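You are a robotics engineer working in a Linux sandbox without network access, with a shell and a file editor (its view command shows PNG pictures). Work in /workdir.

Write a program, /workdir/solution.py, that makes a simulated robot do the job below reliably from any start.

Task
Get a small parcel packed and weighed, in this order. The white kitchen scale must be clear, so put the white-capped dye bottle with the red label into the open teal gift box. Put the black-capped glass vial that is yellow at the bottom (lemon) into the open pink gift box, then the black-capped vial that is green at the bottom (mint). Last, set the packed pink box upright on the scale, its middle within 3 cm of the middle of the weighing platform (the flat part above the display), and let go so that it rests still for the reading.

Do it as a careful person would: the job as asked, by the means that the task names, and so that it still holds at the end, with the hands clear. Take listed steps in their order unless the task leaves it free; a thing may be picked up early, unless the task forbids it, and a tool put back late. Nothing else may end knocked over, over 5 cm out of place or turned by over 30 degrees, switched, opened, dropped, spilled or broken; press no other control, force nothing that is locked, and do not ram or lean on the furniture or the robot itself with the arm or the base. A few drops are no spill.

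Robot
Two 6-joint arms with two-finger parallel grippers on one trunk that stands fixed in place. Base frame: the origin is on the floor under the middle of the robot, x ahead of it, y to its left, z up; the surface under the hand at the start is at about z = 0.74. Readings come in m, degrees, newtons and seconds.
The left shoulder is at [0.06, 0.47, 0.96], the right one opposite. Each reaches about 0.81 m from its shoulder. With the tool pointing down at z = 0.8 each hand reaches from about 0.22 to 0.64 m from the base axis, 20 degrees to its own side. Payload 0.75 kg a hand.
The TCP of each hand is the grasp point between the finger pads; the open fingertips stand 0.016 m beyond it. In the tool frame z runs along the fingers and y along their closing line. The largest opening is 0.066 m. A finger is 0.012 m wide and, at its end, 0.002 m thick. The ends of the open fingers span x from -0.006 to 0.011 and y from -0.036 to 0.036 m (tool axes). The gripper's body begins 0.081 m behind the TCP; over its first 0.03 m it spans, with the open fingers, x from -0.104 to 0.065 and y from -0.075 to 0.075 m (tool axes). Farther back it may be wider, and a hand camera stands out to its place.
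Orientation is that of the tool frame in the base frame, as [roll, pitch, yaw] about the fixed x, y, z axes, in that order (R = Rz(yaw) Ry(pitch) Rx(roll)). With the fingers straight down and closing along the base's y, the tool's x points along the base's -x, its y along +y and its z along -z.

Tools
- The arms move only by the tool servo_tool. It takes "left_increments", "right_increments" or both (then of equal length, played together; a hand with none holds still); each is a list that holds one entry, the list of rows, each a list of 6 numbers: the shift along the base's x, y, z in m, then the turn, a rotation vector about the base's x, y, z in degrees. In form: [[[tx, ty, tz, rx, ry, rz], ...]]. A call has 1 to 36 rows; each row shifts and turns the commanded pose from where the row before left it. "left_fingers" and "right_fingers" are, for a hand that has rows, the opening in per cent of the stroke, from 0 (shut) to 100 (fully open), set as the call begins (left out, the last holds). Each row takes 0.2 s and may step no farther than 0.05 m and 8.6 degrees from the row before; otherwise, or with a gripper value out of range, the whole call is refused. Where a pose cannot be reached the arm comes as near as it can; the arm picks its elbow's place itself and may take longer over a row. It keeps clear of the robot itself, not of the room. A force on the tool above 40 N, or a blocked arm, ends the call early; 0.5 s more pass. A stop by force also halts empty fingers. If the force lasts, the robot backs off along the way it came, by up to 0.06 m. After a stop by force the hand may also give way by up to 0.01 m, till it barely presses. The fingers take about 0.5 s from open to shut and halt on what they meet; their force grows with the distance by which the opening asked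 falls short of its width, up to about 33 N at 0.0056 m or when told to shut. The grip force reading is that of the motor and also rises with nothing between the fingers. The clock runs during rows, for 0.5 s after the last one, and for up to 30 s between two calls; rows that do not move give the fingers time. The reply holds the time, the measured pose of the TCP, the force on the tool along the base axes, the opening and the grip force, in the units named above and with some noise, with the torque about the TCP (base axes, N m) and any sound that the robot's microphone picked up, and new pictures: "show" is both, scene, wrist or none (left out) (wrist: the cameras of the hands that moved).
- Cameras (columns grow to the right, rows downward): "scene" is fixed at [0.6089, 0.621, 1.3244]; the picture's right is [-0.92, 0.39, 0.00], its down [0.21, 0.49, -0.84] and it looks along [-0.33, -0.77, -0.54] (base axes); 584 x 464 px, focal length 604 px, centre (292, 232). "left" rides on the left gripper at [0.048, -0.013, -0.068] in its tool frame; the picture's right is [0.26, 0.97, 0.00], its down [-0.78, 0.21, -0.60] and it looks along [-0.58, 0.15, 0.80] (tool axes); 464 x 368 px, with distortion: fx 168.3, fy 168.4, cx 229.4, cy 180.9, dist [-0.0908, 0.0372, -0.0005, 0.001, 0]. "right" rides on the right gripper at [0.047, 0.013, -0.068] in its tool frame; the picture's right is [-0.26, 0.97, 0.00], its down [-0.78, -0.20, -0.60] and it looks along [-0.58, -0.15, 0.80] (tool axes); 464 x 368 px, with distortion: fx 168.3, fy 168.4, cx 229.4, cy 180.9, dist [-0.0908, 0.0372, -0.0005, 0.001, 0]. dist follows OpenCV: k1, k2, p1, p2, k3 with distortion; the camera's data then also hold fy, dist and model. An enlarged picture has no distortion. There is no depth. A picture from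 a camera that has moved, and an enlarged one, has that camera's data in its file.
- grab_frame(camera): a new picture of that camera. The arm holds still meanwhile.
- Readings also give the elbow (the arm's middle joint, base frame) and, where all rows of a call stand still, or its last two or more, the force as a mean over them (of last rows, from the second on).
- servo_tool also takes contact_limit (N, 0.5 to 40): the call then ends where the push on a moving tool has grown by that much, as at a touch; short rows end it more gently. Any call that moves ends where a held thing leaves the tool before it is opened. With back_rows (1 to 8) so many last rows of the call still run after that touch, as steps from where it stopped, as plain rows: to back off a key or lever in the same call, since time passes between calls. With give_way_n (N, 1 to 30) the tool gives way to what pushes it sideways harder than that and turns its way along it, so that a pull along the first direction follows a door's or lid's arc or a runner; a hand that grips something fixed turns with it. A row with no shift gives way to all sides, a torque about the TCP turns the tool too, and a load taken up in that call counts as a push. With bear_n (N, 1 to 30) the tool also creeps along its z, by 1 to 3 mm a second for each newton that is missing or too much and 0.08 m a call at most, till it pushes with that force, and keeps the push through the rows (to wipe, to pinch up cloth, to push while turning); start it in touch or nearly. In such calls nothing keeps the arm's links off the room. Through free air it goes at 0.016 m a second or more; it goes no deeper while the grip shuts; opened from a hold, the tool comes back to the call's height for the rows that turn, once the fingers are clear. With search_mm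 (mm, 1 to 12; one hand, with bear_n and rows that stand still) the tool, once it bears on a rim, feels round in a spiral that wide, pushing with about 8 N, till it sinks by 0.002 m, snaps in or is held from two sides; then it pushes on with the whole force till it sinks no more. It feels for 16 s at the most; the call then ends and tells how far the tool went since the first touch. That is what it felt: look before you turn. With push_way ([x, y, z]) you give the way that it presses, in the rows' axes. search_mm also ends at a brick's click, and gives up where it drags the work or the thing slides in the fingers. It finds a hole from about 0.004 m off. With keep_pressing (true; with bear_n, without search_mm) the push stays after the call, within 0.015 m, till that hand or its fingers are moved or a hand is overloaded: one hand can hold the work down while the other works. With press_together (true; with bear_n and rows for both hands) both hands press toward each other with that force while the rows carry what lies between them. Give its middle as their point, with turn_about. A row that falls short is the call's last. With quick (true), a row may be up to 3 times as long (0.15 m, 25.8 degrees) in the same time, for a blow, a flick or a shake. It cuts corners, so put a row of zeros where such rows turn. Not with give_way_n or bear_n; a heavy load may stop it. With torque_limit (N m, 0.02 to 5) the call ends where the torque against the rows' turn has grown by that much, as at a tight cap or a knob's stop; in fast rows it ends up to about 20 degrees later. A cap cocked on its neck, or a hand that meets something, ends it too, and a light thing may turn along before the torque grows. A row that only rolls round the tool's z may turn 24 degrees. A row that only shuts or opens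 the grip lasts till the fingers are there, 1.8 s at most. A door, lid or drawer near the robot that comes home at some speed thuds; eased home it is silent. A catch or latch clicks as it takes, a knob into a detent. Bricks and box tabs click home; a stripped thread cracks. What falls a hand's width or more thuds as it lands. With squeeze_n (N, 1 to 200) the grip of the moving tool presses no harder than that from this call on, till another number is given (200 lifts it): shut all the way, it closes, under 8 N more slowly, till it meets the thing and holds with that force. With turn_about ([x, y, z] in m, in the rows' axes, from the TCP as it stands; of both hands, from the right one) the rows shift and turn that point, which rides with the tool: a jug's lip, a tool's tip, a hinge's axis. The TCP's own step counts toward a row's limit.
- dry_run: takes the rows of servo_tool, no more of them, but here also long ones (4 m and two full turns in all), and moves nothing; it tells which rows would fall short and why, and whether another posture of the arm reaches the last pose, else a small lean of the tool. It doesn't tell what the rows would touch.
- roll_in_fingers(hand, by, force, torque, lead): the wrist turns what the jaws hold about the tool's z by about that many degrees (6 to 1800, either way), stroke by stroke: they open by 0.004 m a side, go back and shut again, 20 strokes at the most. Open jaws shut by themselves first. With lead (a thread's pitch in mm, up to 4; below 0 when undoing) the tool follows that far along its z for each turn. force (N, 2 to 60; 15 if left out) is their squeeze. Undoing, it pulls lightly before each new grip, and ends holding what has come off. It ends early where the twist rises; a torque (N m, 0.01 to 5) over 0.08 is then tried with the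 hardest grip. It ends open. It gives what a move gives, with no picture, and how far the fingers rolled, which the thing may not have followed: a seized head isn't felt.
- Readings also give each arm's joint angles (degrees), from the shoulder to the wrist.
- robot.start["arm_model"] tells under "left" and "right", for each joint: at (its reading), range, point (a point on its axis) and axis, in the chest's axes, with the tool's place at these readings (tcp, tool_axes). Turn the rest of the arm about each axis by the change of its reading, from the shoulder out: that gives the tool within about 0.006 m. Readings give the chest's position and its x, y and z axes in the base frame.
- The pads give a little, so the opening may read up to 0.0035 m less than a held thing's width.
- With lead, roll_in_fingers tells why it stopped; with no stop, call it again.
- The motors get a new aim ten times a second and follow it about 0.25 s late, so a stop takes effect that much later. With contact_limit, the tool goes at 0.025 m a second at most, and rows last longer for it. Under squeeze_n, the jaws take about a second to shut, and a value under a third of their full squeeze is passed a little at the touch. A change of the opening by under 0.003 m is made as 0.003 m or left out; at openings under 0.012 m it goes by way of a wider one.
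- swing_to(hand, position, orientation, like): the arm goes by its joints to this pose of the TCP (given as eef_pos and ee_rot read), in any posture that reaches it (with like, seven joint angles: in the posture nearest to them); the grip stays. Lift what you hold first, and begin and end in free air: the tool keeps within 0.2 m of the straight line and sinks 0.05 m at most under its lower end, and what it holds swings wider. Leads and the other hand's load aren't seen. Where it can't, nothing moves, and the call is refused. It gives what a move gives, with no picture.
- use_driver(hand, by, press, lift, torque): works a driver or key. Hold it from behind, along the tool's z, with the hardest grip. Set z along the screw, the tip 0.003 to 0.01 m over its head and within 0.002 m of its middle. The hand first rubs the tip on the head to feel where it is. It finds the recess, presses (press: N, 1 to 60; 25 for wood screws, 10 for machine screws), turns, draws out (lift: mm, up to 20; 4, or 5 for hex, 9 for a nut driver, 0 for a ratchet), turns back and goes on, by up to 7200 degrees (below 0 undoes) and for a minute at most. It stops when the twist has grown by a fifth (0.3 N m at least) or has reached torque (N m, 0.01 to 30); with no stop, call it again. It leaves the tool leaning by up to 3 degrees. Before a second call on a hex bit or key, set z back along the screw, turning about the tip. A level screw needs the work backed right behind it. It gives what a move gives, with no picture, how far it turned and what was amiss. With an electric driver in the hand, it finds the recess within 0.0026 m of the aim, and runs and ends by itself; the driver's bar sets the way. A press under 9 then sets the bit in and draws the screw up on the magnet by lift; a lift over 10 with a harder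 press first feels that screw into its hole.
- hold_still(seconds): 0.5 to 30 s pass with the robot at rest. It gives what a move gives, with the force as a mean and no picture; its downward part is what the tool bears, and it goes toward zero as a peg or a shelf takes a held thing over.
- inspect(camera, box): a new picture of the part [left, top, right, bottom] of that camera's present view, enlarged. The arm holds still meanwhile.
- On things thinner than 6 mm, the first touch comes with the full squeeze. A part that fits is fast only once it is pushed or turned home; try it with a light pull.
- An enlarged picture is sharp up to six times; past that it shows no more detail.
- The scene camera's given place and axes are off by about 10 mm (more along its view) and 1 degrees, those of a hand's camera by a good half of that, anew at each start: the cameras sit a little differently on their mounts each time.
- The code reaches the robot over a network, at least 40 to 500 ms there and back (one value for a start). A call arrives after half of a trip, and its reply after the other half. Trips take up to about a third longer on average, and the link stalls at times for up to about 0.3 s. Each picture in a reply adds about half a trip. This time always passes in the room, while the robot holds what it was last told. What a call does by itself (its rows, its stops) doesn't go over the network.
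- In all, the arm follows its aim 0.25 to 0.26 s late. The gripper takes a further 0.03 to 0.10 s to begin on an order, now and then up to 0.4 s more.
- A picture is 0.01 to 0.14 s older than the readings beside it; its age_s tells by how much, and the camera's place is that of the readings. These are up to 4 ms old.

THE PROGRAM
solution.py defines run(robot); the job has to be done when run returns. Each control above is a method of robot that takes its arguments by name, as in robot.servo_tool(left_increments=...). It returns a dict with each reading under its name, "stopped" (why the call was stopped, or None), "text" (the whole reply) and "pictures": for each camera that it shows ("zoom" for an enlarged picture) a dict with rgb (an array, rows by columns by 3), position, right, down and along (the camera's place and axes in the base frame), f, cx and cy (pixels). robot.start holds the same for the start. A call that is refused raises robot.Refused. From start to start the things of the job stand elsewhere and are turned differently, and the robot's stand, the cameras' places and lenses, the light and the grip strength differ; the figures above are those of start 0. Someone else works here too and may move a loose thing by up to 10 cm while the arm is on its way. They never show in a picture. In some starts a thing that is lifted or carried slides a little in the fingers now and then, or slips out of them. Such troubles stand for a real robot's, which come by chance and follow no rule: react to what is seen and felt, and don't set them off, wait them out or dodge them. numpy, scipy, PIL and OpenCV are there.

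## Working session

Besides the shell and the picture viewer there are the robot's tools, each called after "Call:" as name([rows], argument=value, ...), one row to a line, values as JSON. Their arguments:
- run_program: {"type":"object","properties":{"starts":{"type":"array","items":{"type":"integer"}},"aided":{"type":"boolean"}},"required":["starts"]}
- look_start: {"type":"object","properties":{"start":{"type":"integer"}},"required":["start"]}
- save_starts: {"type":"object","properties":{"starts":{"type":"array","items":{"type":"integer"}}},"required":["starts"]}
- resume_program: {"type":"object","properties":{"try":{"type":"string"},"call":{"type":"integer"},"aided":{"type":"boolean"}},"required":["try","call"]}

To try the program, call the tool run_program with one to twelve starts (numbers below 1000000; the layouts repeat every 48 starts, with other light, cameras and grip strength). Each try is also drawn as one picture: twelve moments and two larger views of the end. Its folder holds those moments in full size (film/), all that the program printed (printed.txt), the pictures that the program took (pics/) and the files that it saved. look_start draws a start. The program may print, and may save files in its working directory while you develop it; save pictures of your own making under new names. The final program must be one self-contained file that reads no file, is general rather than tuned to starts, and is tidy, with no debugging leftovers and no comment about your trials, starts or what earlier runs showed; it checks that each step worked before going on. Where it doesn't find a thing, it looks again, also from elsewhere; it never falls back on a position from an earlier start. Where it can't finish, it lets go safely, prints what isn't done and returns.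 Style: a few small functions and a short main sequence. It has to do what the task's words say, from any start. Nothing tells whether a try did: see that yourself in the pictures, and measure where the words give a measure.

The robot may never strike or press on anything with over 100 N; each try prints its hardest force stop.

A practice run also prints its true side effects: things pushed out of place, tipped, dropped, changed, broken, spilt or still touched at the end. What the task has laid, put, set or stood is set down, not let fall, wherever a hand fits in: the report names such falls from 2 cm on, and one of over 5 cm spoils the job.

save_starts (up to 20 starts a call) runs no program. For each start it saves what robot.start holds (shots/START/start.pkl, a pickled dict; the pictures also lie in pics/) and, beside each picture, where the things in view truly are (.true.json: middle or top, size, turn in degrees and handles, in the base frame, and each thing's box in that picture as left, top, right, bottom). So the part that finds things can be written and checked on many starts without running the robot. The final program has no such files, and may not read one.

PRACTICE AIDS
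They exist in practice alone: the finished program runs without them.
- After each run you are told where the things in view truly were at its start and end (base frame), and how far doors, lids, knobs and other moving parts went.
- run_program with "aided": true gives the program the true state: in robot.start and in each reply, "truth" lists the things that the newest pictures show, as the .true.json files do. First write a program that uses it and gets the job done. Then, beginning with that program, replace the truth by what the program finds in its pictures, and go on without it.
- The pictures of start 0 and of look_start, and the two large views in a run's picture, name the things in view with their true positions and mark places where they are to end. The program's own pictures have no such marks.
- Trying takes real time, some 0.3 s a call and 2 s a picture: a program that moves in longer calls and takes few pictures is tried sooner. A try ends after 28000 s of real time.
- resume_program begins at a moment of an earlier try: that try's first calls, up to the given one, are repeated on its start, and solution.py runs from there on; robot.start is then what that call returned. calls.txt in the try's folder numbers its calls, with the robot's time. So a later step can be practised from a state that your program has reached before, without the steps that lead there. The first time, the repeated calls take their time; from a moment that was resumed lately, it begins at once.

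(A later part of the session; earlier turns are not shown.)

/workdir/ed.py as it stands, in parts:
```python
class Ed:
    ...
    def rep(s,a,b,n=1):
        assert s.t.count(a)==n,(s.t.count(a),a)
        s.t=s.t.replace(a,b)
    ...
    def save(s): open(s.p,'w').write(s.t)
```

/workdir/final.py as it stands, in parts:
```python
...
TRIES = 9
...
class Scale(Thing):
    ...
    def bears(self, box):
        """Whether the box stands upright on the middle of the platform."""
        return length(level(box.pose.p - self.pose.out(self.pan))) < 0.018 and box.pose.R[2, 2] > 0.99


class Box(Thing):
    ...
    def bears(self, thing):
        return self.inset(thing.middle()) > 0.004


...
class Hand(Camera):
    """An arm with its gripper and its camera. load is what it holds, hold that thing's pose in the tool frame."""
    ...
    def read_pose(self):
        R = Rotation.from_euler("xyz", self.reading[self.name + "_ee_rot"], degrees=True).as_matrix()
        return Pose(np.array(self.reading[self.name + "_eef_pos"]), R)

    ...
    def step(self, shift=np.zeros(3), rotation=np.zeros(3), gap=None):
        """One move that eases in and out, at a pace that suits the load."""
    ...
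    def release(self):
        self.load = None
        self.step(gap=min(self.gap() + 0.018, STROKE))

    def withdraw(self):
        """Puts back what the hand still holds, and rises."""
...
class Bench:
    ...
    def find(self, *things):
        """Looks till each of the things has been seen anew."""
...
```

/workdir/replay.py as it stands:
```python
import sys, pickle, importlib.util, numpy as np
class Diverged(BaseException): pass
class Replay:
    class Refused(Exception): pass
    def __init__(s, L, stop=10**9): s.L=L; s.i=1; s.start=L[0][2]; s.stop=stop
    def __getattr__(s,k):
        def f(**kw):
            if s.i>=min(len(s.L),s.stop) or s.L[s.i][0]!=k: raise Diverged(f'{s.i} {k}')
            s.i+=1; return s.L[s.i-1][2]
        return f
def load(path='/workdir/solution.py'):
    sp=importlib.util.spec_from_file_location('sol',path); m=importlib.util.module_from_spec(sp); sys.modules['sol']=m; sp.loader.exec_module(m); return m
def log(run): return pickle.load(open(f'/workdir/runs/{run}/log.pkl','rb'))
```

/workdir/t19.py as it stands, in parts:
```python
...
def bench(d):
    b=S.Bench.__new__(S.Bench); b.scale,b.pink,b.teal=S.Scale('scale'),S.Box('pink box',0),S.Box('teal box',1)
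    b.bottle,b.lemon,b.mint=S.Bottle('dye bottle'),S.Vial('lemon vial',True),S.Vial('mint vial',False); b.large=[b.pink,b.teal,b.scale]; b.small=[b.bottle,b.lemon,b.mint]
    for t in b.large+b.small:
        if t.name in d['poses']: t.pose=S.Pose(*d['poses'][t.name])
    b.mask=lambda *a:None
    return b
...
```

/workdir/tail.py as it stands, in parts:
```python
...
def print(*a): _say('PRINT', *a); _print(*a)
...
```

View /workdir/runs/017_start80/film.png

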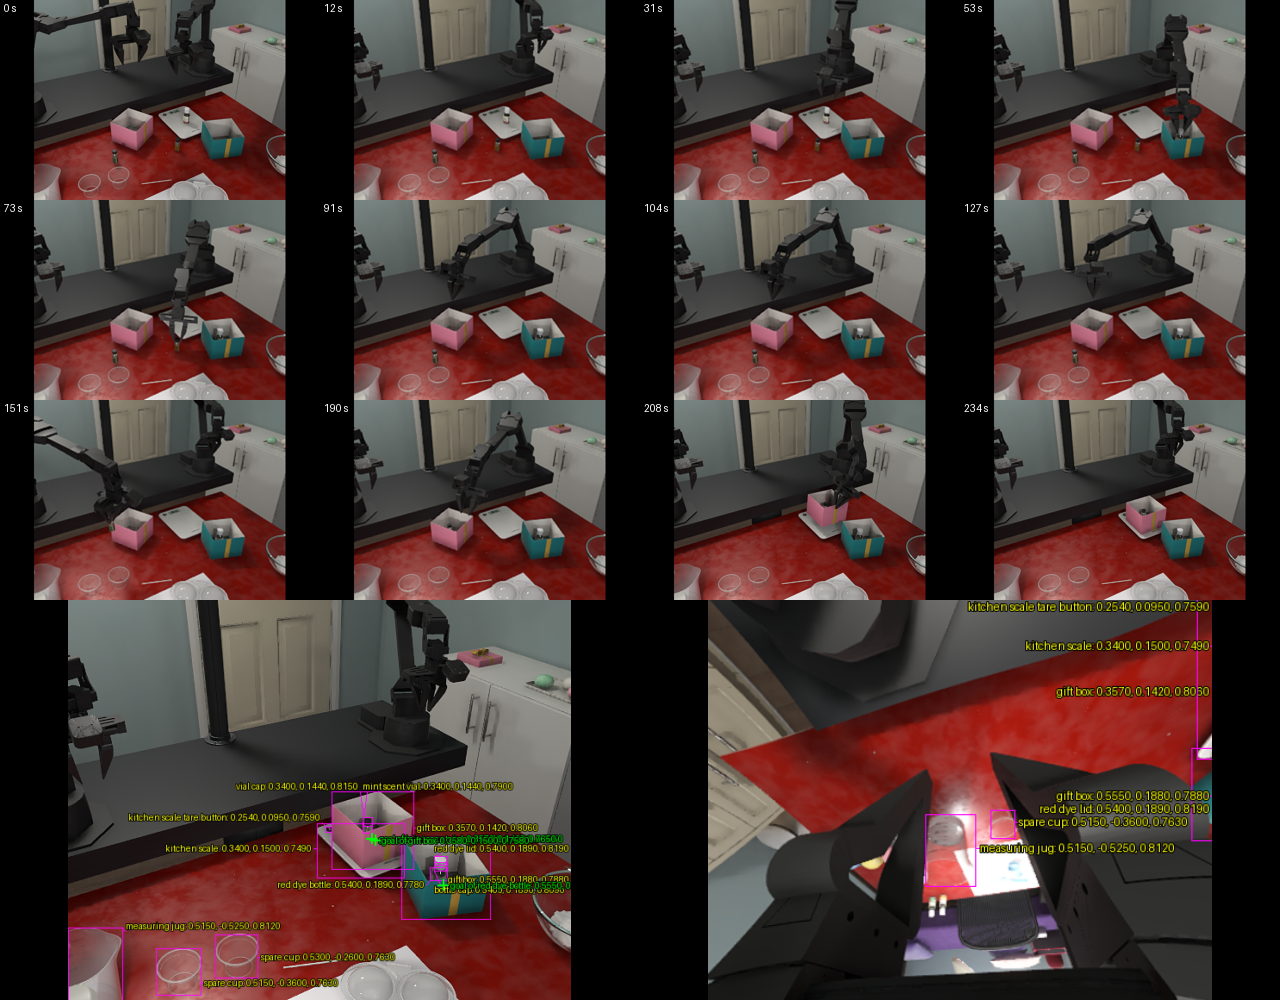

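```bash
cd /workdir && cat ed.py build.sh tail_mover.py && cp final.py final_v4.py && python - <<'E'
from ed import Ed
e=Ed()
e.rep('''        self.name, self.pose, self.contents = name, None, []
''','''        self.name, self.pose, self.contents = name, None, []
        self.fallen = False
''')
e.rep('''                lost, self.load = self.load, None
''','''                lost, self.load = self.load, None
                lost.fallen = True
''')
e.rep('''    def release(self):
        self.load = None
''','''    def release(self):
        self.load.fallen, self.load = False, None
''')
e.rep('''    """Gets a thing into or onto its target, till a new look shows that it's there."""
    for attempt in range(TRIES):
        try:
            if attempt:
                bench.active.withdraw()
                bench.find(target, thing)
                if target.bears(thing):
                    target.contents.append(thing)
                    return
''','''    """Gets a thing into or onto its target, till a new look shows that it's there.

    One that has fallen there is taken up again and set down, if the hand can get at it.
    """
    retakes = 0
    for attempt in range(TRIES):
        try:
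            if attempt:
                bench.active.withdraw()
                bench.find(target, thing)
                if target.bears(thing):
                    if thing.fallen and retakes < RETAKES and attempt < TRIES - 1:
                        retakes += 1
                    else:
                        return target.contents.append(thing)
''')
e.rep("TRIES = 9","TRIES, RETAKES = 10, 3")
e.save()
E
cat > tail_drop.py <<'E'

# forced drop over the box
_sink0, _dropped = Hand.sink, set()
def _sink(self, goal, near):
    if self.load and self.load.name in DROP and self.load.name not in _dropped:
        _dropped.add(self.load.name)
        rng = np.random.default_rng(int(abs(self.read_pose().p[0]) * 1e5))
        self.step(np.r_[rng.uniform(-.012, .012, 2), -rng.uniform(0, .05)])
        t, self.load = self.load, None
        self.step(gap=.05); self.load = t
        self.step(gap=0)
    return _sink0(self, goal, near)
Hand.sink = _sink
DROP = ('lemon vial', 'mint vial')
E
cat final.py tail.py tail_drop.py > solution.py; python -c "import ast;ast.parse(open('solution.py').read())"
```

```text
class Ed:
    def __init__(s,p='/workdir/final.py'): s.p=p; s.t=open(p).read()
    def rep(s,a,b,n=1):
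        assert s.t.count(a)==n,(s.t.count(a),a)
        s.t=s.t.replace(a,b)
    def between(s,a,b,new):
        assert s.t.count(a)==1,(s.t.count(a),a)
        i=s.t.index(a); j=s.t.index(b,i); s.t=s.t[:i]+new+s.t[j:]
    def save(s): open(s.p,'w').write(s.t)
#!/bin/sh
cd /workdir && cat final.py tail.py > solution.py && python3 -m py_compile solution.py && echo built

# ---- dev: make remembered poses stale, as if things had been moved
_RNG, _DONE = [], set()
def _stale(b, thing, why):
    rng = _RNG[0]
    for _ in range(200):
        a, d = rng.uniform(0, 360), rng.uniform(.03, .10)
        p = thing.pose.p + turn(UP, a)[:, 0] * d
        new = Pose(p, turn(UP, rng.uniform(-25, 25)) @ thing.pose.R)
        if thing in b.small:
            pts = new.out(thing.surface())
            ok = all(o.aside(pts).min() > .01 or (o is b.scale and o.inset(pts).min() > .01) for o in b.others(thing))
            new = Pose(b.ground(p[None], thing)[0], new.R)
        else:
            pts = new.out(grid([-thing.half[0], -thing.half[1], .01], [thing.half[0], thing.half[1], .01], .008))
            ok = all(o.aside(pts).min() > .005 for o in b.others(thing, *thing.contents))
        if ok and pts[:, 0].min() > .185:
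            _say('PRINT STALE', why, thing.name, ((new.p - thing.pose.p) * 1000).round())
            for c in thing.contents: c.pose = new * thing.pose.inverse() * c.pose
            thing.pose = new
            return
_take, _put = take, put
def take(bench, thing, target):
    if not _RNG: _RNG.append(np.random.default_rng(int(bench.scale.pose.p.sum() * 1e7)))
    if ('take', thing) not in _DONE:
        _DONE.add(('take', thing)); u = _RNG[0].random()
        if u < .6: _stale(bench, thing, 'take')
        elif u < .85 and thing is not bench.bottle: _stale(bench, bench.pink, 'take-other')
    return _take(bench, thing, target)
def put(bench, hand, target):
    if ('put', hand.load) not in _DONE:
        _DONE.add(('put', hand.load))
        if _RNG[0].random() < .6: _stale(bench, target, 'put')
    return _put(bench, hand, target)
```

Call:
run_program(starts=[83,84,85,86], aided=true)

```text
start 83: the program ran to its end; ended at 371 s after 262 calls; force stops 0; side effects: lemon scent was dropped, not set down; mint scent was dropped, not set down; picture: runs/018_start83/film.png
truly, at the start (base frame, m): red dye bottle middle [0.308, 0.15, 0.792], turned -90.0 degrees; gift box middle [0.53, 0.147, 0.788], turned 171.0 degrees; lemon scent vial middle [0.43, 0.02, 0.768], turned -90.0 degrees; gift box middle [0.282, -0.099, 0.788], turned 121.0 degrees; mint scent vial middle [0.37, -0.23, 0.768], turned -90.0 degrees; kitchen scale pan top [0.308, 0.15, 0.758], turned -90.0 degrees; red dye lid middle [0.308, 0.15, 0.833], turned to -0.0 degrees (shut 0.0, open 165.0); vial cap middle [0.37, -0.23, 0.793], turned -90.0 degrees; bottle cap middle [0.308, 0.15, 0.823], turned -90.0 degrees; vial cap middle [0.43, 0.02, 0.793], turned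 -90.0 degrees; kitchen scale tare button middle [0.204, 0.095, 0.759], slid to -0.0 (shut 0.0, open 0.002); kitchen scale middle [0.29, 0.15, 0.749], turned -90.0 degrees; spare cup middle [0.48, -0.26, 0.763], turned -90.0 degrees; stir stick middle [0.54, -0.14, 0.741], turned 70.0 degrees; spare cup middle [0.465, -0.36, 0.763], turned -90.0 degrees; mould lid middle [0.682, -0.061, 0.774], turned to -0.0 degrees (shut 0.0, open 172.0)
truly, at the end (base frame, m): red dye bottle middle [0.515, 0.148, 0.778], turned -59.0 degrees; gift box middle [0.53, 0.147, 0.788], turned 171.0 degrees; lemon scent vial middle [0.327, 0.15, 0.772], turned -112.0 degrees; gift box middle [0.309, 0.15, 0.806], turned 176.0 degrees; mint scent vial middle [0.276, 0.135, 0.772], turned -172.0 degrees; kitchen scale pan top [0.308, 0.15, 0.758], turned -90.0 degrees; vial cap middle [0.272, 0.16, 0.771], turned -172.0 degrees; measuring jug middle [0.465, -0.525, 0.812], turned -90.0 degrees; kitchen scale middle [0.29, 0.15, 0.749], turned -90.0 degrees; vial cap middle [0.35, 0.142, 0.771], turned -112.0 degrees; kitchen scale tare button middle [0.204, 0.095, 0.759], slid to -0.0 (shut 0.0, open 0.002); spare cup middle [0.48, -0.26, 0.763], turned -90.0 degrees; red dye lid middle [0.514, 0.148, 0.819], turned to -0.0 degrees (shut 0.0, open 165.0); bottle cap middle [0.515, 0.148, 0.809], turned -59.0 degrees
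truly, parts that move: red dye lid turns from 0 (shut) to 165 (open) degrees: -0 at the start, -0 to -0 on the way, -0 at the end; kitchen scale tare button slides from 0 (shut) to 2 (open) mm: -0 at the start, -0 to -0 on the way, -0 at the end; mould lid turns from 0 (shut) to 172 (open) degrees: -0 at the start, -0 to -0 on the way, -0 at the end
Trying again: the lemon vial has slipped out
Trying again: something is in the way of the right hand
Trying again: something is in the way of the right hand
Trying again: something is in the way of the right hand
Trying again: the mint vial has slipped out
Trying again: the mint vial has moved
Trying again: something is in the way of the right hand
Trying again: something is in the way of the right hand
The parcel is packed and stands on the scale.

start 84: the program ran to its end; ended at 286 s after 226 calls; force stops 0; side effects: mint scent was dropped, not set down; picture: runs/018_start84/film.png
truly, at the start (base frame, m): red dye bottle middle [0.358, 0.15, 0.792], turned -90.0 degrees; gift box middle [0.675, 0.143, 0.788], turned -89.0 degrees; lemon scent vial middle [0.48, 0.02, 0.768], turned -90.0 degrees; gift box middle [0.332, -0.017, 0.788], turned -91.0 degrees; mint scent vial middle [0.42, -0.23, 0.768], turned -90.0 degrees; kitchen scale pan top [0.358, 0.15, 0.758], turned -90.0 degrees; red dye lid middle [0.358, 0.15, 0.833], turned to -0.0 degrees (shut 0.0, open 165.0); bottle cap middle [0.358, 0.15, 0.823], turned -90.0 degrees; kitchen scale tare button middle [0.254, 0.095, 0.759], slid to -0.0 (shut 0.0, open 0.002); kitchen scale middle [0.34, 0.15, 0.749], turned -90.0 degrees; vial cap middle [0.42, -0.23, 0.793], turned -90.0 degrees; vial cap middle [0.48, 0.02,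 0.793], turned -90.0 degrees
truly, at the end (base frame, m): red dye bottle middle [0.65, 0.16, 0.778], turned -134.0 degrees; gift box middle [0.665, 0.149, 0.788], turned -94.0 degrees; lemon scent vial middle [0.349, 0.094, 0.79], turned -110.0 degrees; gift box middle [0.357, 0.146, 0.806], turned -88.0 degrees; mint scent vial middle [0.375, 0.177, 0.772], turned -48.0 degrees; kitchen scale pan top [0.358, 0.15, 0.758], turned -90.0 degrees; vial cap middle [0.393, 0.194, 0.771], turned -48.0 degrees; kitchen scale middle [0.34, 0.15, 0.749], turned -90.0 degrees; measuring jug middle [0.515, -0.525, 0.812], turned -90.0 degrees; vial cap middle [0.349, 0.094, 0.815], turned -110.0 degrees; kitchen scale tare button middle [0.254, 0.095, 0.759], slid to -0.0 (shut 0.0, open 0.002); spare cup middle [0.515, -0.36, 0.763], turned -90.0 degrees; spare cup middle [0.53, -0.26, 0.763], turned -90.0 degrees
truly, parts that move: red dye lid turns from 0 (shut) to 165 (open) degrees: -0 at the start, -0 to -0 on the way, -0 at the end; kitchen scale tare button slides from 0 (shut) to 2 (open) mm: -0 at the start, -0 to -0 on the way, -0 at the end; mould lid turns from 0 (shut) to 172 (open) degrees: -0 at the start, -0 to -0 on the way, -0 at the end
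Trying again: the lemon vial has slipped out
Trying again: the pink box isn't where it was
Trying again: the mint vial has slipped out
Trying again: something is in the way of the right hand
Trying again: the mint vial has moved
Trying again: something is in the way of the right hand
The parcel is packed and stands on the scale.

start 85: the program ran to its end; ended at 333 s after 279 calls; force stops 0; side effects: mint scent was dropped, not set down; picture: runs/018_start85/film.png
truly, at the start (base frame, m): red dye bottle middle [0.358, 0.15, 0.792], turned -90.0 degrees; gift box middle [0.533, 0.172, 0.788], turned 93.0 degrees; lemon scent vial middle [0.48, 0.02, 0.768], turned -90.0 degrees; gift box middle [0.269, -0.086, 0.788], turned 32.0 degrees; mint scent vial middle [0.42, -0.23, 0.768], turned -90.0 degrees; kitchen scale pan top [0.358, 0.15, 0.758], turned -90.0 degrees; red dye lid middle [0.358, 0.15, 0.833], turned to -0.0 degrees (shut 0.0, open 165.0); bottle cap middle [0.358, 0.15, 0.823], turned -90.0 degrees; measuring jug middle [0.515, -0.525, 0.812], turned -90.0 degrees; kitchen scale tare button middle [0.254, 0.095, 0.759], slid to -0.0 (shut 0.0, open 0.002); kitchen scale middle [0.34, 0.15, 0.749], turned -90.0 degrees; spare cup middle [0.515, -0.36, 0.763], turned -90.0 degrees; lamp head middle [0.754, -0.53, 1.025], turned to 0.2 degrees (shut 0.0, open 45.0); vial cap middle [0.42, -0.23, 0.793], turned -90.0 degrees; vial cap middle [0.48, 0.02, 0.793], turned -90.0 degrees; spare cup middle [0.53, -0.26, 0.763], turned -90.0 degrees
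truly, at the end (base frame, m): red dye bottle middle [0.529, 0.171, 0.759], turned -38.0 degrees; gift box middle [0.533, 0.172, 0.788], turned 93.0 degrees; lemon scent vial middle [0.344, 0.144, 0.79], turned -135.0 degrees; gift box middle [0.347, 0.164, 0.806], turned 86.0 degrees; mint scent vial middle [0.379, 0.206, 0.772], turned -79.0 degrees; kitchen scale pan top [0.358, 0.15, 0.758], turned -90.0 degrees; vial cap middle [0.344, 0.144, 0.815], turned -135.0 degrees; vial cap middle [0.403, 0.212, 0.771], turned -79.0 degrees; kitchen scale middle [0.34, 0.15, 0.749], turned -90.0 degrees; measuring jug middle [0.515, -0.525, 0.812], turned -90.0 degrees; kitchen scale tare button middle [0.254, 0.095, 0.759], slid to -0.0 (shut 0.0, open 0.002); spare cup middle [0.515, -0.36, 0.763], turned -90.0 degrees; spare cup middle [0.53, -0.26, 0.763], turned -90.0 degrees
truly, parts that move: red dye lid turns from 0 (shut) to 165 (open) degrees: -0 at the start, -0 to 0.1 on the way, 0 at the end; kitchen scale tare button slides from 0 (shut) to 2 (open) mm: -0 at the start, -0 to -0 on the way, -0 at the end; lamp head turns from 0 (shut) to 45 (open) degrees: 0.2 at the start, 0.2 to 0.2 on the way, 0.2 at the end; mould lid turns from 0 (shut) to 172 (open) degrees: -0 at the start, -0 to -0 on the way, -0 at the end
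Trying again: the lemon vial has slipped out
Trying again: the mint vial has slipped out
Trying again: the mint vial has moved
Trying again: something is in the way of the right hand
Trying again: something is in the way of the right hand
The parcel is packed and stands on the scale.

start 86: the program ran to its end; ended at 356 s after 209 calls; force stops 0; side effects: lemon scent was dropped, not set down; picture: runs/018_start86/film.png
truly, at the start (base frame, m): red dye bottle middle [0.408, 0.1, 0.792], turned -90.0 degrees; gift box middle [0.612, 0.153, 0.788], turned 11.0 degrees; lemon scent vial middle [0.53, -0.03, 0.768], turned -90.0 degrees; gift box middle [0.343, -0.169, 0.788], turned 164.0 degrees; mint scent vial middle [0.47, -0.28, 0.768], turned -90.0 degrees; kitchen scale pan top [0.408, 0.1, 0.758], turned -90.0 degrees; red dye lid middle [0.408, 0.1, 0.833], turned to -0.0 degrees (shut 0.0, open 165.0); bottle cap middle [0.408, 0.1, 0.823], turned -90.0 degrees; kitchen scale tare button middle [0.304, 0.045, 0.759], slid to -0.0 (shut 0.0, open 0.002); vial cap middle [0.47, -0.28, 0.793], turned -90.0 degrees; kitchen scale middle [0.39, 0.1, 0.749], turned -90.0 degrees; vial cap middle [0.53, -0.03, 0.793], turned -90.0 degrees; spare cup middle [0.58, -0.31, 0.763], turned -90.0 degrees
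truly, at the end (base frame, m): red dye bottle middle [0.625, 0.146, 0.778], turned -30.0 degrees; gift box middle [0.612, 0.153, 0.788], turned 11.0 degrees; lemon scent vial middle [0.391, 0.129, 0.772], turned 13.0 degrees; gift box middle [0.407, 0.098, 0.806], turned -96.0 degrees; mint scent vial middle [0.435, 0.091, 0.79], turned 59.0 degrees; kitchen scale pan top [0.408, 0.1, 0.758], turned -90.0 degrees; vial cap middle [0.387, 0.154, 0.771], turned 13.0 degrees; vial cap middle [0.435, 0.091, 0.815], turned 59.0 degrees; kitchen scale middle [0.39, 0.1, 0.749], turned -90.0 degrees; spare cup middle [0.565, -0.41, 0.763], turned -90.0 degrees; kitchen scale tare button middle [0.304, 0.045, 0.759], slid to -0.0 (shut 0.0, open 0.002); measuring jug middle [0.565, -0.575, 0.812], turned -90.0 degrees
truly, parts that move: red dye lid turns from 0 (shut) to 165 (open) degrees: -0 at the start, -0 to 0.1 on the way, -0 at the end; kitchen scale tare button slides from 0 (shut) to 2 (open) mm: -0 at the start, -0 to -0 on the way, -0 at the end; mould lid turns from 0 (shut) to 172 (open) degrees: -0 at the start, -0 to -0 on the way, -0 at the end
Trying again: the lemon vial has slipped out
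Trying again: something is in the way of the right hand
Trying again: something is in the way of the right hand
Trying again: something is in the way of the right hand
Trying again: the mint vial has slipped out
The parcel is packed and stands on the scale.
```

```bash
cd /workdir && for s in 83 84 85 86; do echo == $s; grep -v ' fit \|search\|CARRY' runs/018_start$s/dev.txt | grep -B5 'in the way' | cut -c1-140 | grep -v SPOT; done | head -120
```

```text
== 83
[82]   mv r [ -4.9  -0.1 -37. ] 0d  -> [ 296.5 -121.3  797.3] F [2. 3. 6.] gap 0.044 t105 
[83]   mv r [-3.  -0.7 -4.8] 0d  -> [ 293.7 -121.6  792.2] F [3. 3. 6.] gap 0.044 t106 
[85]   mv r [ -0.8  -0.2 -28.3] 0d  -> [ 292.9 -121.4  770.7] F [-0. -2. 17.] gap 0.044 t108 
[85] PRINT Trying again: something is in the way of the right hand
--
[103]   mv r [  3.6   0.7 -34.5] 0d  -> [ 298.8 -121.1  799.4] F [1. 3. 5.] gap 0.044 t130 
[104]   mv r [-1.4 -0.5 -3.9] 0d  -> [ 297.6 -121.4  795.3] F [2. 3. 6.] gap 0.044 t131 
[106]   mv r [ -6.7  -1.8 -33.9] 0d  -> [ 296.4 -119.6  770.3] F [ 4.  3. 14.] gap 0.044 t134 
[107]   mv r [ -5.5  -3.6 -10.9] 2d  -> [ 297.  -118.8  768.4] F [ 6.  4. 24.] gap 0.044 t135 
[107] PRINT Trying again: something is in the way of the right hand
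--
[126]   mv r [-2.1 -4.8 -4.4] 0d  -> [ 286.6 -126.3  792.9] F [1. 3. 5.] gap 0.044 t155 
[128] TRUTH moved lemon vial [0.282, -0.132, 0.754] -> [0.284, -0.133, 0.754] [0.739, 0.768] 91
[128] TRUTH moved pink box [0.273, -0.105, 0.788] -> [0.275, -0.106, 0.787] [0.739, 0.836] 0
[128]   mv r [  1.1  -0.8 -31.6] 0d  -> [ 286.5 -126.2  769.2] F [-2. -2. 18.] gap 0.044 t157 
[128] PRINT Trying again: something is in the way of the right hand
--
[192] TRUTH moved lemon vial [0.282, -0.092, 0.754] -> [0.282, -0.057, 0.757] [0.743, 0.771] 89
[192] TRUTH moved pink box [0.269, -0.077, 0.789] -> [0.265, -0.048, 0.791] [0.739, 0.843] 3
[192] TRUTH moved mint vial [0.237, -0.068, 0.754] -> [0.231, -0.046, 0.755] [0.741, 0.769] 92
[192]   mv r [ -4.1  -0.1 -41.5] 1d  -> [244.6 -64.3 811.7] F [ 3.  0. 24.] gap 0.0438 t258 
[192] PRINT Trying again: something is in the way of the right hand
--
[216] TRUTH moved lemon vial [0.279, -0.05, 0.754] -> [0.278, -0.05, 0.757] [0.743, 0.771] 89
[216] TRUTH moved pink box [0.264, -0.044, 0.788] -> [0.262, -0.043, 0.791] [0.74, 0.841] 2
[216]   mv r [ -1.4   0.5 -35.2] 0d  -> [243.1 -42.9 817.1] F [ 6. -2. 22.] gap 0.0437 t313 
[216] PRINT Trying again: something is in the way of the right hand
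== 84
[147]   mv r [10.3 51.7 -6.1] 9d  -> [362.9  22.7 957.7] F [-10. -17.  -2.] gap 0.044 t188 
[148] TRUTH moved lemon vial [0.325, -0.066, 0.772] -> [0.325, -0.065, 0.776] [0.748, 0.805] 2
[148] TRUTH moved pink box [0.334, -0.014, 0.788] -> [0.334, -0.012, 0.791] [0.739, 0.843] 3
[148]   mv r [   0.2    4.8 -123.6] 1d  -> [365.1  33.1 852.4] F [-2. -2. 12.] gap 0.0442 t190 
[149]   mv r [ -2.   -5.6 -18.3] 2d  -> [365.   33.4 851.5] F [ -6. -10.  20.] gap 0.0439 t190 
[149] PRINT Trying again: something is in the way of the right hand
--
[187]   mv r [ 4.6 50.9 -6.4] 17d  -> [361.5  30.9 958.3] F [-10. -18.  -2.] gap 0.044 t231 
[188] TRUTH moved lemon vial [0.326, -0.058, 0.772] -> [0.326, -0.057, 0.775] [0.747, 0.803] 2
[188] TRUTH moved pink box [0.334, -0.006, 0.788] -> [0.334, -0.005, 0.79] [0.739, 0.841] 2
[188]   mv r [   0.5    4.8 -122. ] 2d  -> [364.7  40.4 854.2] F [-4. -8. 12.] gap 0.0439 t233 
[189]   mv r [ -2.7  -4.7 -17.9] 2d  -> [364.6  41.5 853.5] F [ -7. -12.  19.] gap 0.0437 t234 
[189] PRINT Trying again: something is in the way of the right hand
== 85
[162]   mv r [ -0.4   3.4 -33.8] 1d  -> [318.1 -89.2 788.1] F [-2. -4.  4.] gap 0.0442 t190 
[163]   mv r [-2.7 -1.1 -3.8] 0d  -> [316.8 -89.2 784.8] F [4. 4. 5.] gap 0.0442 t191 
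[165]   mv r [ -2.   -1.1 -28.1] 0d  -> [317.2 -87.4 767.9] F [ 2.  1. 15.] gap 0.0442 t192 
[166]   mv r [ -2.4  -2.9 -11.2] 1d  -> [318.3 -86.9 766.8] F [ -7. -16.  25.] gap 0.0442 t193 
[166] PRINT Trying again: something is in the way of the right hand
--
[191]   mv r [-59.4  55.2   4. ] 1d  -> [ 323.1 -111.2  944. ] F [16. 13.  0.] gap 0.0442 t232 
[192]   mv r [  -5.3   -1.  -113.1] 1d  -> [ 317.7 -112.2  850. ] F [ 3. -0.  9.] gap 0.044 t233 
[193] TRUTH moved lemon vial [0.243, -0.107, 0.772] -> [0.244, -0.106, 0.775] [0.747, 0.803] 2
[193] TRUTH moved pink box [0.261, -0.099, 0.789] -> [0.263, -0.098, 0.791] [0.739, 0.843] 3
[193]   mv r [  0.1  -0.  -19.1] 3d  -> [ 320.3 -109.6  845.6] F [-12. -15.  23.] gap 0.0437 t234 
[193] PRINT Trying again: something is in the way of the right hand
== 86
[86]   mv r [-1.1 -1.4 -3.8] 0d  -> [ 376.2 -154.6  788.5] F [3. 3. 6.] gap 0.0438 t154 
[88] TRUTH moved lemon vial [0.379, -0.16, 0.754] -> [0.381, -0.159, 0.754] [0.739, 0.768] 91
[88] TRUTH moved pink box [0.345, -0.171, 0.788] -> [0.347, -0.169, 0.787] [0.738, 0.836] 0
[88]   mv r [  1.6  -0.8 -27.3] 0d  -> [ 380.6 -152.2  777.3] F [-8. -4. 36.] gap 0.0438 t156 
[88] PRINT Trying again: something is in the way of the right hand
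--
[101]   mv r [ -8.    3.7 -34.7] 0d  -> [ 378.9 -149.8  801.6] F [4. 2. 6.] gap 0.0438 t179 
[102]   mv r [-2.1 -2.9 -4.5] 0d  -> [ 375.5 -152.8  795.9] F [4. 3. 7.] gap 0.0438 t180 
[104]   mv r [  0.3   1.2 -27.2] 0d  -> [ 376.1 -151.4  779.2] F [-12. -13.  30.] gap 0.0438 t182 
[104] PRINT Trying again: something is in the way of the right hand
--
[113]   mv r [   5.4    4.8 -116. ] 1d  -> [ 389.  -146.1  842.5] F [3. 3. 6.] gap 0.0438 t201 
[115]   mv r [-10.  -10.3 -47.7] 1d  -> [ 379.6 -155.9  795.1] F [2. 3. 5.] gap 0.0438 t203 
[117]   mv r [ -0.5   0.2 -33.2] 0d  -> [ 380.8 -154.3  777. ] F [-9. -6. 33.] gap 0.0438 t206 
[117] PRINT Trying again: something is in the way of the right hand
```

```bash
cd /workdir && awk -F'[][]' '$2>=12 && $2<=50' runs/018_start85/dev.txt | grep -v ' fit ' | cut -c1-150; echo; awk -F'[][]' '$2>=20 && $2<=45' runs/018_start84/dev.txt | grep -v ' fit ' | cut -c1-150
```

```text
[12]   mv l [ 128.5 -238.6  -25.3] 32d  -> [324.9 167.2 977.2] F [-10.  12.  -3.] gap 0.0661 t19 
[13] SPOT left pink box m0.91 s0.28 [ 0.275 -0.077  0.743] [ 3. 10.  4.]
[13] SPOT left teal box m0.82 s0.62 [0.544 0.173 0.744] [ 9. -0.  5.]
[13] SPOT left scale m0.95 s0.57 [0.348 0.155 0.739] [ 8.  5. -1.]
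[13] LEAN left [-1.1  1.7  0. ] 1.8 mount [-6.1  9.5 -2. ]
[13] SPOT left pink box m0.91 s0.28 [ 0.267 -0.076  0.742] [-3. 10.  3.]
[13] SPOT left teal box m0.82 s0.62 [0.536 0.174 0.739] [ 3.  1. -1.]
[13] SPOT left scale m0.95 s0.57 [0.34  0.158 0.74 ] [-0.  8. -0.]
[13] PLAN dye bottle left head-36 tilt12 1.0s
[14]   mv l [ 18.5   1.1 -39. ] 7d  -> [346.2 163.7 944.8] F [ 1. -2.  7.] gap 0.0661 t21 
[15]   mv l [0. 0. 0.] 0d 78.78787878787878 -> [346.  163.7 942.6] F [ 1. -3.  7.] gap 0.0521 t22 
[16] SPOT left teal box m0.84 s0.53 [0.535 0.172 0.738] [ 3. -1. -2.]
[17] SPOT left dye bottle m0.87 s1.00 [0.358 0.155 0.761] [-1.  4.  7.]
[17] PLAN dye bottle left head-48 tilt12 0.9s
[18]   mv l [ 11.7 -11.4  -4.4] 12d  -> [354.8 154.  933.4] F [-12.  11.  -4.] gap 0.0521 t25 
[19]   mv l [  2.9  -1.7 -32.2] 0d  -> [360.5 150.  907.2] F [ 2. -3.  6.] gap 0.0521 t26 
[20] SPOT left teal box m0.92 s0.49 [0.534 0.17  0.738] [ 2. -3. -1.]
[20] SPOT left scale m1.00 s0.32 [0.337 0.156 0.739] [-3.  6. -1.]
[20] SPOT left dye bottle m0.75 s1.00 [0.357 0.154 0.761] [-1.  3.  7.]
[21]   mv l [ -2.9   1.8 -41.1] 1d  -> [358.9 152.3 866.8] F [ 3. -2.  7.] gap 0.0521 t28 
[22] SPOT left teal box m0.86 s0.34 [0.535 0.167 0.738] [ 2. -6. -1.]
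[22] SPOT left scale m1.00 s0.26 [0.337 0.154 0.739] [-3.  4. -1.]
[22] SPOT left dye bottle m0.81 s1.00 [0.357 0.151 0.76 ] [-1.  1.  6.]
[23]   mv l [ -1.7  -2.6 -31.5] 0d  -> [356.9 150.5 834.7] F [ 2. -2.  7.] gap 0.0521 t29 
[24]   mv l [0. 0. 0.] 0d 0.0 -> [357.  150.4 833. ] F [-4.  5.  5.] gap 0.0221 t30 
[24] GRIP dye bottle 0.0221 [ 2.3 -0.3  7.8]
[24] PLACE dye bottle 0.06 [0.519 0.159 0.817] head-8 fall 0
[25]   mv l [  0.    0.  133.2] 0d  -> [354.9 152.1 944.7] F [  1.   0. -10.] gap 0.0221 t32 
[26]   mv l [138.6  11.   -6.5] 40d  -> [491.7 160.5 952.8] F [-17.  14.  -5.] gap 0.0221 t36 
[27] SPOT left teal box m0.85 s0.72 [0.534 0.173 0.743] [1. 1. 3.]
[27] PLACE dye bottle 0.05 [0.518 0.173 0.822] head-8 fall 0
[28]   mv l [ 26.7  12.4 -14.6] 2d  -> [518.  173.1 938. ] F [-19.  14.  -5.] gap 0.0221 t37 
[29] SPOT left teal box m0.93 s0.62 [0.534 0.174 0.741] [1. 2. 2.]
[29] PLACE dye bottle 0.03 [0.519 0.173 0.821] head-8 fall 0
[30]   mv l [ 6.000e-01  1.000e-01 -1.042e+02] 0d  -> [520.2 172.  839.8] F [ 5. -3.  5.] gap 0.0221 t39 
[31]   mv l [-1.6  1.2 -8. ] 1d  -> [519.1 174.1 830.4] F [-4.  3.  4.] gap 0.0221 t40 
[32]   mv l [ 0.  0. -3.] 0d  -> [518.7 174.3 828.4] F [ 2. -2.  6.] gap 0.0221 t41 
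[33]   mv l [ 0.  0. -3.] 0d  -> [518.6 174.6 824.2] F [-2.  1.  4.] gap 0.0221 t42 
[34]   mv l [ 0.  0. -3.] 0d  -> [519.6 173.7 822.7] F [ 4. -4.  6.] gap 0.0221 t43 
[35]   mv l [ 0.  0. -3.] 0d  -> [519.7 173.5 820.4] F [ 3. -3.  6.] gap 0.0221 t44 
[36]   mv l [ 0.  0. -3.] 0d  -> [520.1 173.2 820.1] F [ 6. -5. 11.] gap 0.0221 t44 
[36] TOUCH dye bottle [ 1.5 -0.   1.3]
[37]   mv l [0. 0. 0.] 0d 60.75757575757575 -> [519.1 173.8 815.4] F [-5.  3.  4.] gap 0.04 t46 
[38] TRUTH moved dye bottle [0.521, 0.173, 0.778] -> [0.529, 0.171, 0.759] [0.743, 0.775] 91
[38]   mv l [  0.    0.  150.8] 0d  -> [518.2 174.6 938.3] F [-2.  1. -9.] gap 0.04 t47 
[39]   mv l [-24.7   2.5  -0.1] 3d  -> [495.6 177.8 946.3] F [ 20. -14.   2.] gap 0.04 t48 
[40] SPOT left teal box m0.83 s0.82 [0.532 0.174 0.74 ] [0. 1. 1.]
[41]  search dye bottle 0.12 [0.32, 0.26, 0.25, 0.12] 0.1s
[43]  search dye bottle 0.12 [0.54, 0.51, 0.48, 0.34] 0.7s
[45] SPOT left dye bottle m0.78 s1.00 [0.507 0.149 0.759] LYING [ 2.  8. -1.]
[45] PLAN lemon vial left head-48 tilt20 1.3s
[46]   mv l [ -52.7 -113.8   -8.1] 40d  -> [441.5  67.4 951.6] F [-13.  14.  -2.] gap 0.04 t55 
[47]   mv l [0. 0. 0.] 0d 66.66666666666666 -> [441.4  66.8 952. ] F [-8.  9. -0.] gap 0.044 t56 
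[48] SPOT left teal box m0.96 s0.57 [0.54  0.174 0.738] [ 7.  1. -1.]
[49] SPOT left lemon vial m1.00 s1.00 [0.477 0.025 0.737] [-3.  4. -2.]
[49] PLAN lemon vial left head-48 tilt20 0.9s
[50]   mv l [ 36.1 -43.6 -13.8] 2d  -> [477.6  23.2 938.7] F [-17.  19.  -5.] gap 0.044 t59 

[20]   mv l [ -2.6   4.8 -11.5] 2d  -> [361.9 149.3 902.9] F [ 2. -3.  6.] gap 0.052 t32 
[21] SPOT left scale m1.00 s0.37 [0.347 0.153 0.742] [7. 3. 2.]
[21] SPOT left dye bottle m0.83 s1.00 [0.362 0.152 0.761] [4. 2. 7.]
[22]   mv l [ -1.8   1.9 -36.4] 1d  -> [360.5 151.7 866.4] F [ 2. -3.  5.] gap 0.052 t33 
[23] SPOT left scale m0.77 s0.39 [0.347 0.152 0.741] [7. 2. 1.]
[23] SPOT left dye bottle m0.88 s1.00 [0.363 0.151 0.76 ] [5. 1. 7.]
[24]   mv l [ -0.6  -1.1 -30.2] 0d  -> [360.1 151.4 837.5] F [ 2. -5.  5.] gap 0.052 t34 
[25]   mv l [-0.2 -0.8 -3.3] 0d  -> [359.  149.6 834.5] F [ 2. -4.  6.] gap 0.052 t35 
[26]   mv l [0. 0. 0.] 0d 0.0 -> [359.1 150.1 833.4] F [-2.  5.  4.] gap 0.0218 t36 
[26] GRIP dye bottle 0.0218 [1.8 0.4 7.9]
[26] PLACE dye bottle 1.80 [0.659 0.154 0.826] head-28 fall 0
[27]   mv l [  0.    0.  133.3] 0d  -> [357.7 152.9 946.2] F [-1. -0. -9.] gap 0.0218 t39 
[28]   mv l [228.8  40.   -7.5] 40d  -> [584.8 190.5 949.6] F [-19.  10.  -4.] gap 0.0218 t42 
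[29]  search teal box 0.12 [0.53, 0.45, 0.38, 0.35] 0.1s
[29] SPOT left teal box m0.69 s0.75 [0.681 0.138 0.739] [ 6. -4. -1.]
[29] PLACE dye bottle 1.92 [0.654 0.156 0.817] head-38 fall 0
[30]   mv l [ 69.4 -34.1 -10.9] 10d  -> [654.5 156.3 937.5] F [-28.  12.  -4.] gap 0.0218 t44 
[31] SPOT left teal box m0.87 s0.51 [0.678 0.141 0.739] [ 4. -2. -0.]
[31] PLACE dye bottle 1.76 [0.651 0.159 0.818] head-28 fall 0
[32]   mv l [  -3.3    2.7 -105.5] 10d  -> [653.3 161.2 839.6] F [ 5. -3.  6.] gap 0.0218 t46 
[33]   mv l [-2.1 -2.2 -9.6] 1d  -> [650.3 160.2 826.7] F [-12.   6.   2.] gap 0.0218 t47 
[34]   mv l [ 0.  0. -3.] 0d  -> [650.4 160.2 824.6] F [-21.  12.   6.] gap 0.0218 t48 
[35]   mv l [ 0.  0. -3.] 0d  -> [650.9 159.7 824.3] F [-7.  4.  6.] gap 0.0218 t49 
[36]   mv l [ 0.  0. -3.] 0d  -> [651.8 159.2 823.6] F [-1.  2.  8.] gap 0.0218 t50 
[37]   mv l [ 0.  0. -3.] 0d  -> [652.4 158.9 822.6] F [ 2. -1.  8.] gap 0.0218 t51 
[38] TRUTH moved teal box [0.675, 0.143, 0.789] -> [0.673, 0.143, 0.79] [0.74, 0.841] 2
[38]   mv l [ 0.  0. -3.] 0d  -> [652.4 158.8 820.4] F [-7.  4.  9.] gap 0.0218 t52 
[39]   mv l [ 0.  0. -3.] 0d  -> [653.1 158.3 819.8] F [-15.   7.   9.] gap 0.0218 t52 
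[40]   mv l [ 0.  0. -3.] 0d  -> [654.2 158.2 819.5] F [-8.  5. 11.] gap 0.0218 t53 
[40] TOUCH dye bottle [ 3.  -0.8  2.5]
[41] TRUTH moved dye bottle [0.657, 0.158, 0.781] -> [0.654, 0.159, 0.778] [0.744, 0.812] 0
[41] TRUTH moved teal box [0.674, 0.143, 0.789] -> [0.669, 0.148, 0.788] [0.74, 0.837] 0
[41]   mv l [0. 0. 0.] 0d 60.303030303030305 -> [654.8 157.9 820.2] F [ 3. -2. -0.] gap 0.0398 t55 
[42] TRUTH moved dye bottle [0.654, 0.159, 0.778] -> [0.65, 0.16, 0.778] [0.744, 0.812] 0
[42] TRUTH moved teal box [0.669, 0.148, 0.788] -> [0.665, 0.149, 0.788] [0.74, 0.837] 0
[42]   mv l [  0.    0.  146.5] 2d  -> [650.5 159.6 919.7] F [-1.  2. -8.] gap 0.0398 t57 
[43]   mv l [ 0.  0. 31.] 4d  -> [654.  157.2 957.7] F [ 30. -17.   3.] gap 0.0398 t58 
[44]   mv l [-80.2  43.6 -19. ] 4d  -> [572.9 199.5 947.8] F [ 19. -12.   0.] gap 0.0398 t60 
[45] SPOT left teal box m0.89 s0.99 [0.67  0.146 0.74 ] [ 4. -3.  0.]
```

```bash
cd /workdir && cat t38.py; grep -l 'dye bottle.*LYING' runs/0*/dev.txt; grep -H 'TRUTH moved' runs/01[3-8]*/dev.txt | awk '$NF>20' | cut -c1-150 | grep -v 018_ | head -30; grep -H 'PLACE' runs/01[3-7]*/dev.txt | awk '{for(i=1;i<=NF;i++) if($i ~ /^[0-9]\.[0-9][0-9]$/ && $i>1.0) print $1,$3,$4,$i}' | awk -F: '{print $1, $2}' | awk '{k=$1" "$3; if($5>m[k]) m[k]=$5} END{for(k in m) print k,m[k]}' | sort
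```

```text
# offline: plan feasibility after one thing has been moved, or has fallen over
from replay import *; from stats import truth,named; import time,sys,os
S=load(os.environ.get('SOL','/workdir/final.py'))
class R0:
    def __init__(s,st): s.start=st
b=S.Bench(R0(pickle.load(open('shots/0/start.pkl','rb'))))
for h in b.hands: h.reading=dict(h.reading); h.reading[h.name+'_eef_pos']=h.rest.p
def setup(s):
    N=named(truth(s))
    P=lambda t,z,yaw=0:S.Pose(np.r_[t['centre'][:2],z],S.turn(S.UP,yaw))
    b.scale.pose=P(N['scale'],.74,N['scale']['yaw']+90); b.pink.pose=P(N['pink'],.74,N['pink']['yaw']); b.teal.pose=P(N['teal'],.74,N['teal']['yaw'])
    b.bottle.pose=P(N['bottle'],.758); b.lemon.pose=S.Pose(b.scale.pose.out(b.scale.pan)*[1,1,0]+[.122,-.13,.74],np.eye(3))
    b.mint.pose=S.Pose(b.scale.pose.out(b.scale.pan)*[1,1,0]+[.062,-.38,.74],np.eye(3))
    b.pink.contents=[]; b.teal.contents=[]
def move(th,rng,gap):
    for _ in range(300):
        p=th.pose.p+S.turn(S.UP,rng.uniform(0,360))[:,0]*rng.uniform(.05,.1); new=S.Pose(b.ground(p[None],th)[0] if th in b.small else p,S.turn(S.UP,rng.uniform(-20,20))@th.pose.R)
        pts=new.out(th.surface() if th in b.small else S.grid([-th.half[0],-th.half[1],.01],[th.half[0],th.half[1],.01],.008))
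        if pts[:,0].min()>.19 and all(o.aside(pts).min()>gap or (o is b.scale and th is b.bottle and o.inset(pts).min()>.005) for o in b.others(th,*([b.bottle] if th is b.scale else []))):
            if th is b.scale: b.bottle.pose=new*th.pose.inverse()*b.bottle.pose
            th.pose=new; return min(o.aside(pts).min() for o in b.others(th,b.bottle) if o is not b.scale)
def fell(th,rng):
    for _ in range(300):
        a=rng.uniform(0,360); st=th.stance(S.turn(S.UP,a+rng.normal()*25)@S.turn([0,1,0],90)); old=th.pose
        g=b.ground((old.p+S.turn(S.UP,a)@[rng.uniform(.025,.06),0,0])[None],th)[0]; th.pose=S.Pose(g+st.p,st.R)
        if b.room(th.pose.out(th.surface())+[0,0,.001],b.obstacles(g,th))>0: return min(o.aside(th.pose.out(th.surface())).min() for o in (b.pink,b.teal))
        th.pose=old
def report(th,tg):
    try: hand,pt,R,goal=b.plan(th,tg,b.hands)
    except S.Setback as e: return None,'NONE'
    tool=th.grasp(pt,R); c=b.rate_grip(hand,th,pt,R,0)[0]; room=b.room(tool.out(S.hand_points(th.opening)),b.obstacles(th.pose.out(pt),*([th] if th in b.small else th.contents)))
    hold=tool.inverse()*th.pose; c2,goal,fall=b.plan_place(hand,R,hold,th,tg)
    room2=b.room(goal.out(np.vstack([S.hand_points(th.width+.02),hold.out(th.surface())])),b.obstacles(tg.pose.p,th,*th.contents))
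    return goal*hold,f'{hand.name[0]}{np.degrees(np.arccos(min(1,-R[2,2]))):.0f} c{c:.1f} r{room*1000:.0f} c{c2:.1f} r{room2*1000:.0f}'+(f' f{fall*1000:.0f}' if fall else '')+(' !!' if min(room,room2)<.007 or max(c,c2)>1.5 else '')
STEPS=[(b.bottle,b.teal),(b.lemon,b.pink),(b.mint,b.pink),(b.pink,b.scale)]
def case(s,name,mode):
    rng=np.random.default_rng([s,len(name),ord(name[0])]); setup(s); th=getattr(b,name)
    d=move(th,rng,.015) if mode=='move' else fell(th,rng); out=[]
    for t,tg in STEPS:
        if th in(t,tg) or (th in b.large and t in b.small and t.pose.p[2]<.75 and th.aside(t.pose.p)<.07):
            pose,txt=report(t,tg); out.append(f'{t.name[:4]} {txt}')
        else: pose=None
        t.pose=pose or S.Pose(tg.pose.out([.02*(1-2*len(tg.contents)),0,.004]),np.eye(3)); tg.contents.append(t)
    b.scale.contents=[]
    return f'{s} {name} {th.pose.p.round(2) if False else ""} gap{(d or 0)*1000:.0f}: '+' | '.join(out)
if __name__=='__main__':
  for s in range(int(sys.argv[2]),48,int(sys.argv[3])):
    for name in (('bottle','lemon','mint','pink','teal','scale') if sys.argv[1]=='move' else ('bottle','lemon','mint')):
        print(case(s,name,sys.argv[1]),flush=True)
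runs/012_start16/dev.txt
runs/018_start85/dev.txt
runs/013_start32/dev.txt:[84] TRUTH moved lemon vial [0.304, -0.112, 0.771] -> [0.301, -0.116, 0.754] [0.74, 0.768] 91
runs/017_start77/dev.txt:[83] TRUTH moved lemon vial [0.35, 0.026, 0.75] -> [0.353, 0.025, 0.751] [0.736, 0.766] 90
runs/017_start77/dev.txt:[91] TRUTH moved lemon vial [0.271, -0.087, 0.787] -> [0.271, -0.092, 0.754] [0.74, 0.768] 91
runs/017_start77/dev.txt:[143] TRUTH moved lemon vial [0.271, -0.091, 0.754] -> [0.274, -0.091, 0.754] [0.74, 0.768] 91
runs/015_start57/dev.txt dye 2.99
runs/015_start58/dev.txt dye 1.45
runs/015_start58/dev.txt lemon 1.65
runs/015_start62/dev.txt lemon 2.21
runs/016_start16/dev.txt lemon 1.38
runs/016_start20/dev.txt lemon 1.20
runs/016_start64/dev.txt lemon 1.11
runs/016_start68/dev.txt lemon 1.05
runs/017_start74/dev.txt lemon 1.06
```

```bash
cd /workdir && sed -n 30,42p runs/018_start85/calls.txt | cut -c1-260; ls runs/018_start85/film runs/018_start85/pics | head -60
```

```text
30 40.2 s servo_tool
31 41.1 s servo_tool
32 41.9 s servo_tool
33 42.8 s servo_tool
34 43.6 s servo_tool
35 44.5 s servo_tool
36 45.5 s servo_tool
37 47.4 s servo_tool
38 48.4 s servo_tool
39 48.6 s grab_frame
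40 48.9 s inspect
41 49.4 s inspect
42 49.6 s inspect
runs/018_start85/film:
00_0s.png
01_16s.png
02_39s.png
03_60s.png
04_89s.png
05_111s.png
06_140s.png
07_177s.png
08_225s.png
09_269s.png
10_305s.png
11_333s.png

runs/018_start85/pics:
000_left.json
000_left.png
000_right.json
000_right.png
000_scene.json
000_scene.png
004_scene.json
004_scene.png
005_zoom.json
005_zoom.png
006_zoom.json
006_zoom.png
007_zoom.json
007_zoom.png
008_zoom.json
008_zoom.png
011_right.json
011_right.png
015_left.json
015_left.png
019_left.json
019_left.png
020_zoom.json
020_zoom.png
023_left.json
023_left.png
026_left.json
026_left.png
032_left.json
032_left.png
034_left.json
034_left.png
047_left.json
047_left.png
048_zoom.json
048_zoom.png
049_zoom.json
049_zoom.png
050_zoom.json
050_zoom.png
052_zoom.json
052_zoom.png
053_zoom.json
053_zoom.png
057_left.json
```

```bash
cd /workdir && cat > solution.py <<'E'
import numpy as np
def show(r):
    T=[t for t in r.get('truth',[]) if 'dye' in t['name'] or 'bottle' in t['name']]
    print(np.round(np.array(r['left_eef_pos'])*1000,1), r['left_ee_rot'], np.round(r['left_ft_force']), r['left_finger_gap'], [(t['name'][-6:],t['centre'],t.get('tilt')) for t in T][:1])
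def run(robot):
    show(robot.start)
    r=robot.grab_frame(camera='left'); show(r)
    robot.inspect(camera='left',box=[130,120,330,280])
    time=np.linspace(0,1,7); sh=np.diff(3*time**2-2*time**3)*.1508
    for s in [sh[:1],sh[1:2],sh[2:3],sh[3:]]:
        r=robot.servo_tool(left_increments=[[[0,0,float(x),0,0,0] for x in s]],show='wrist'); show(r)
E
```

```text
(no output)
```

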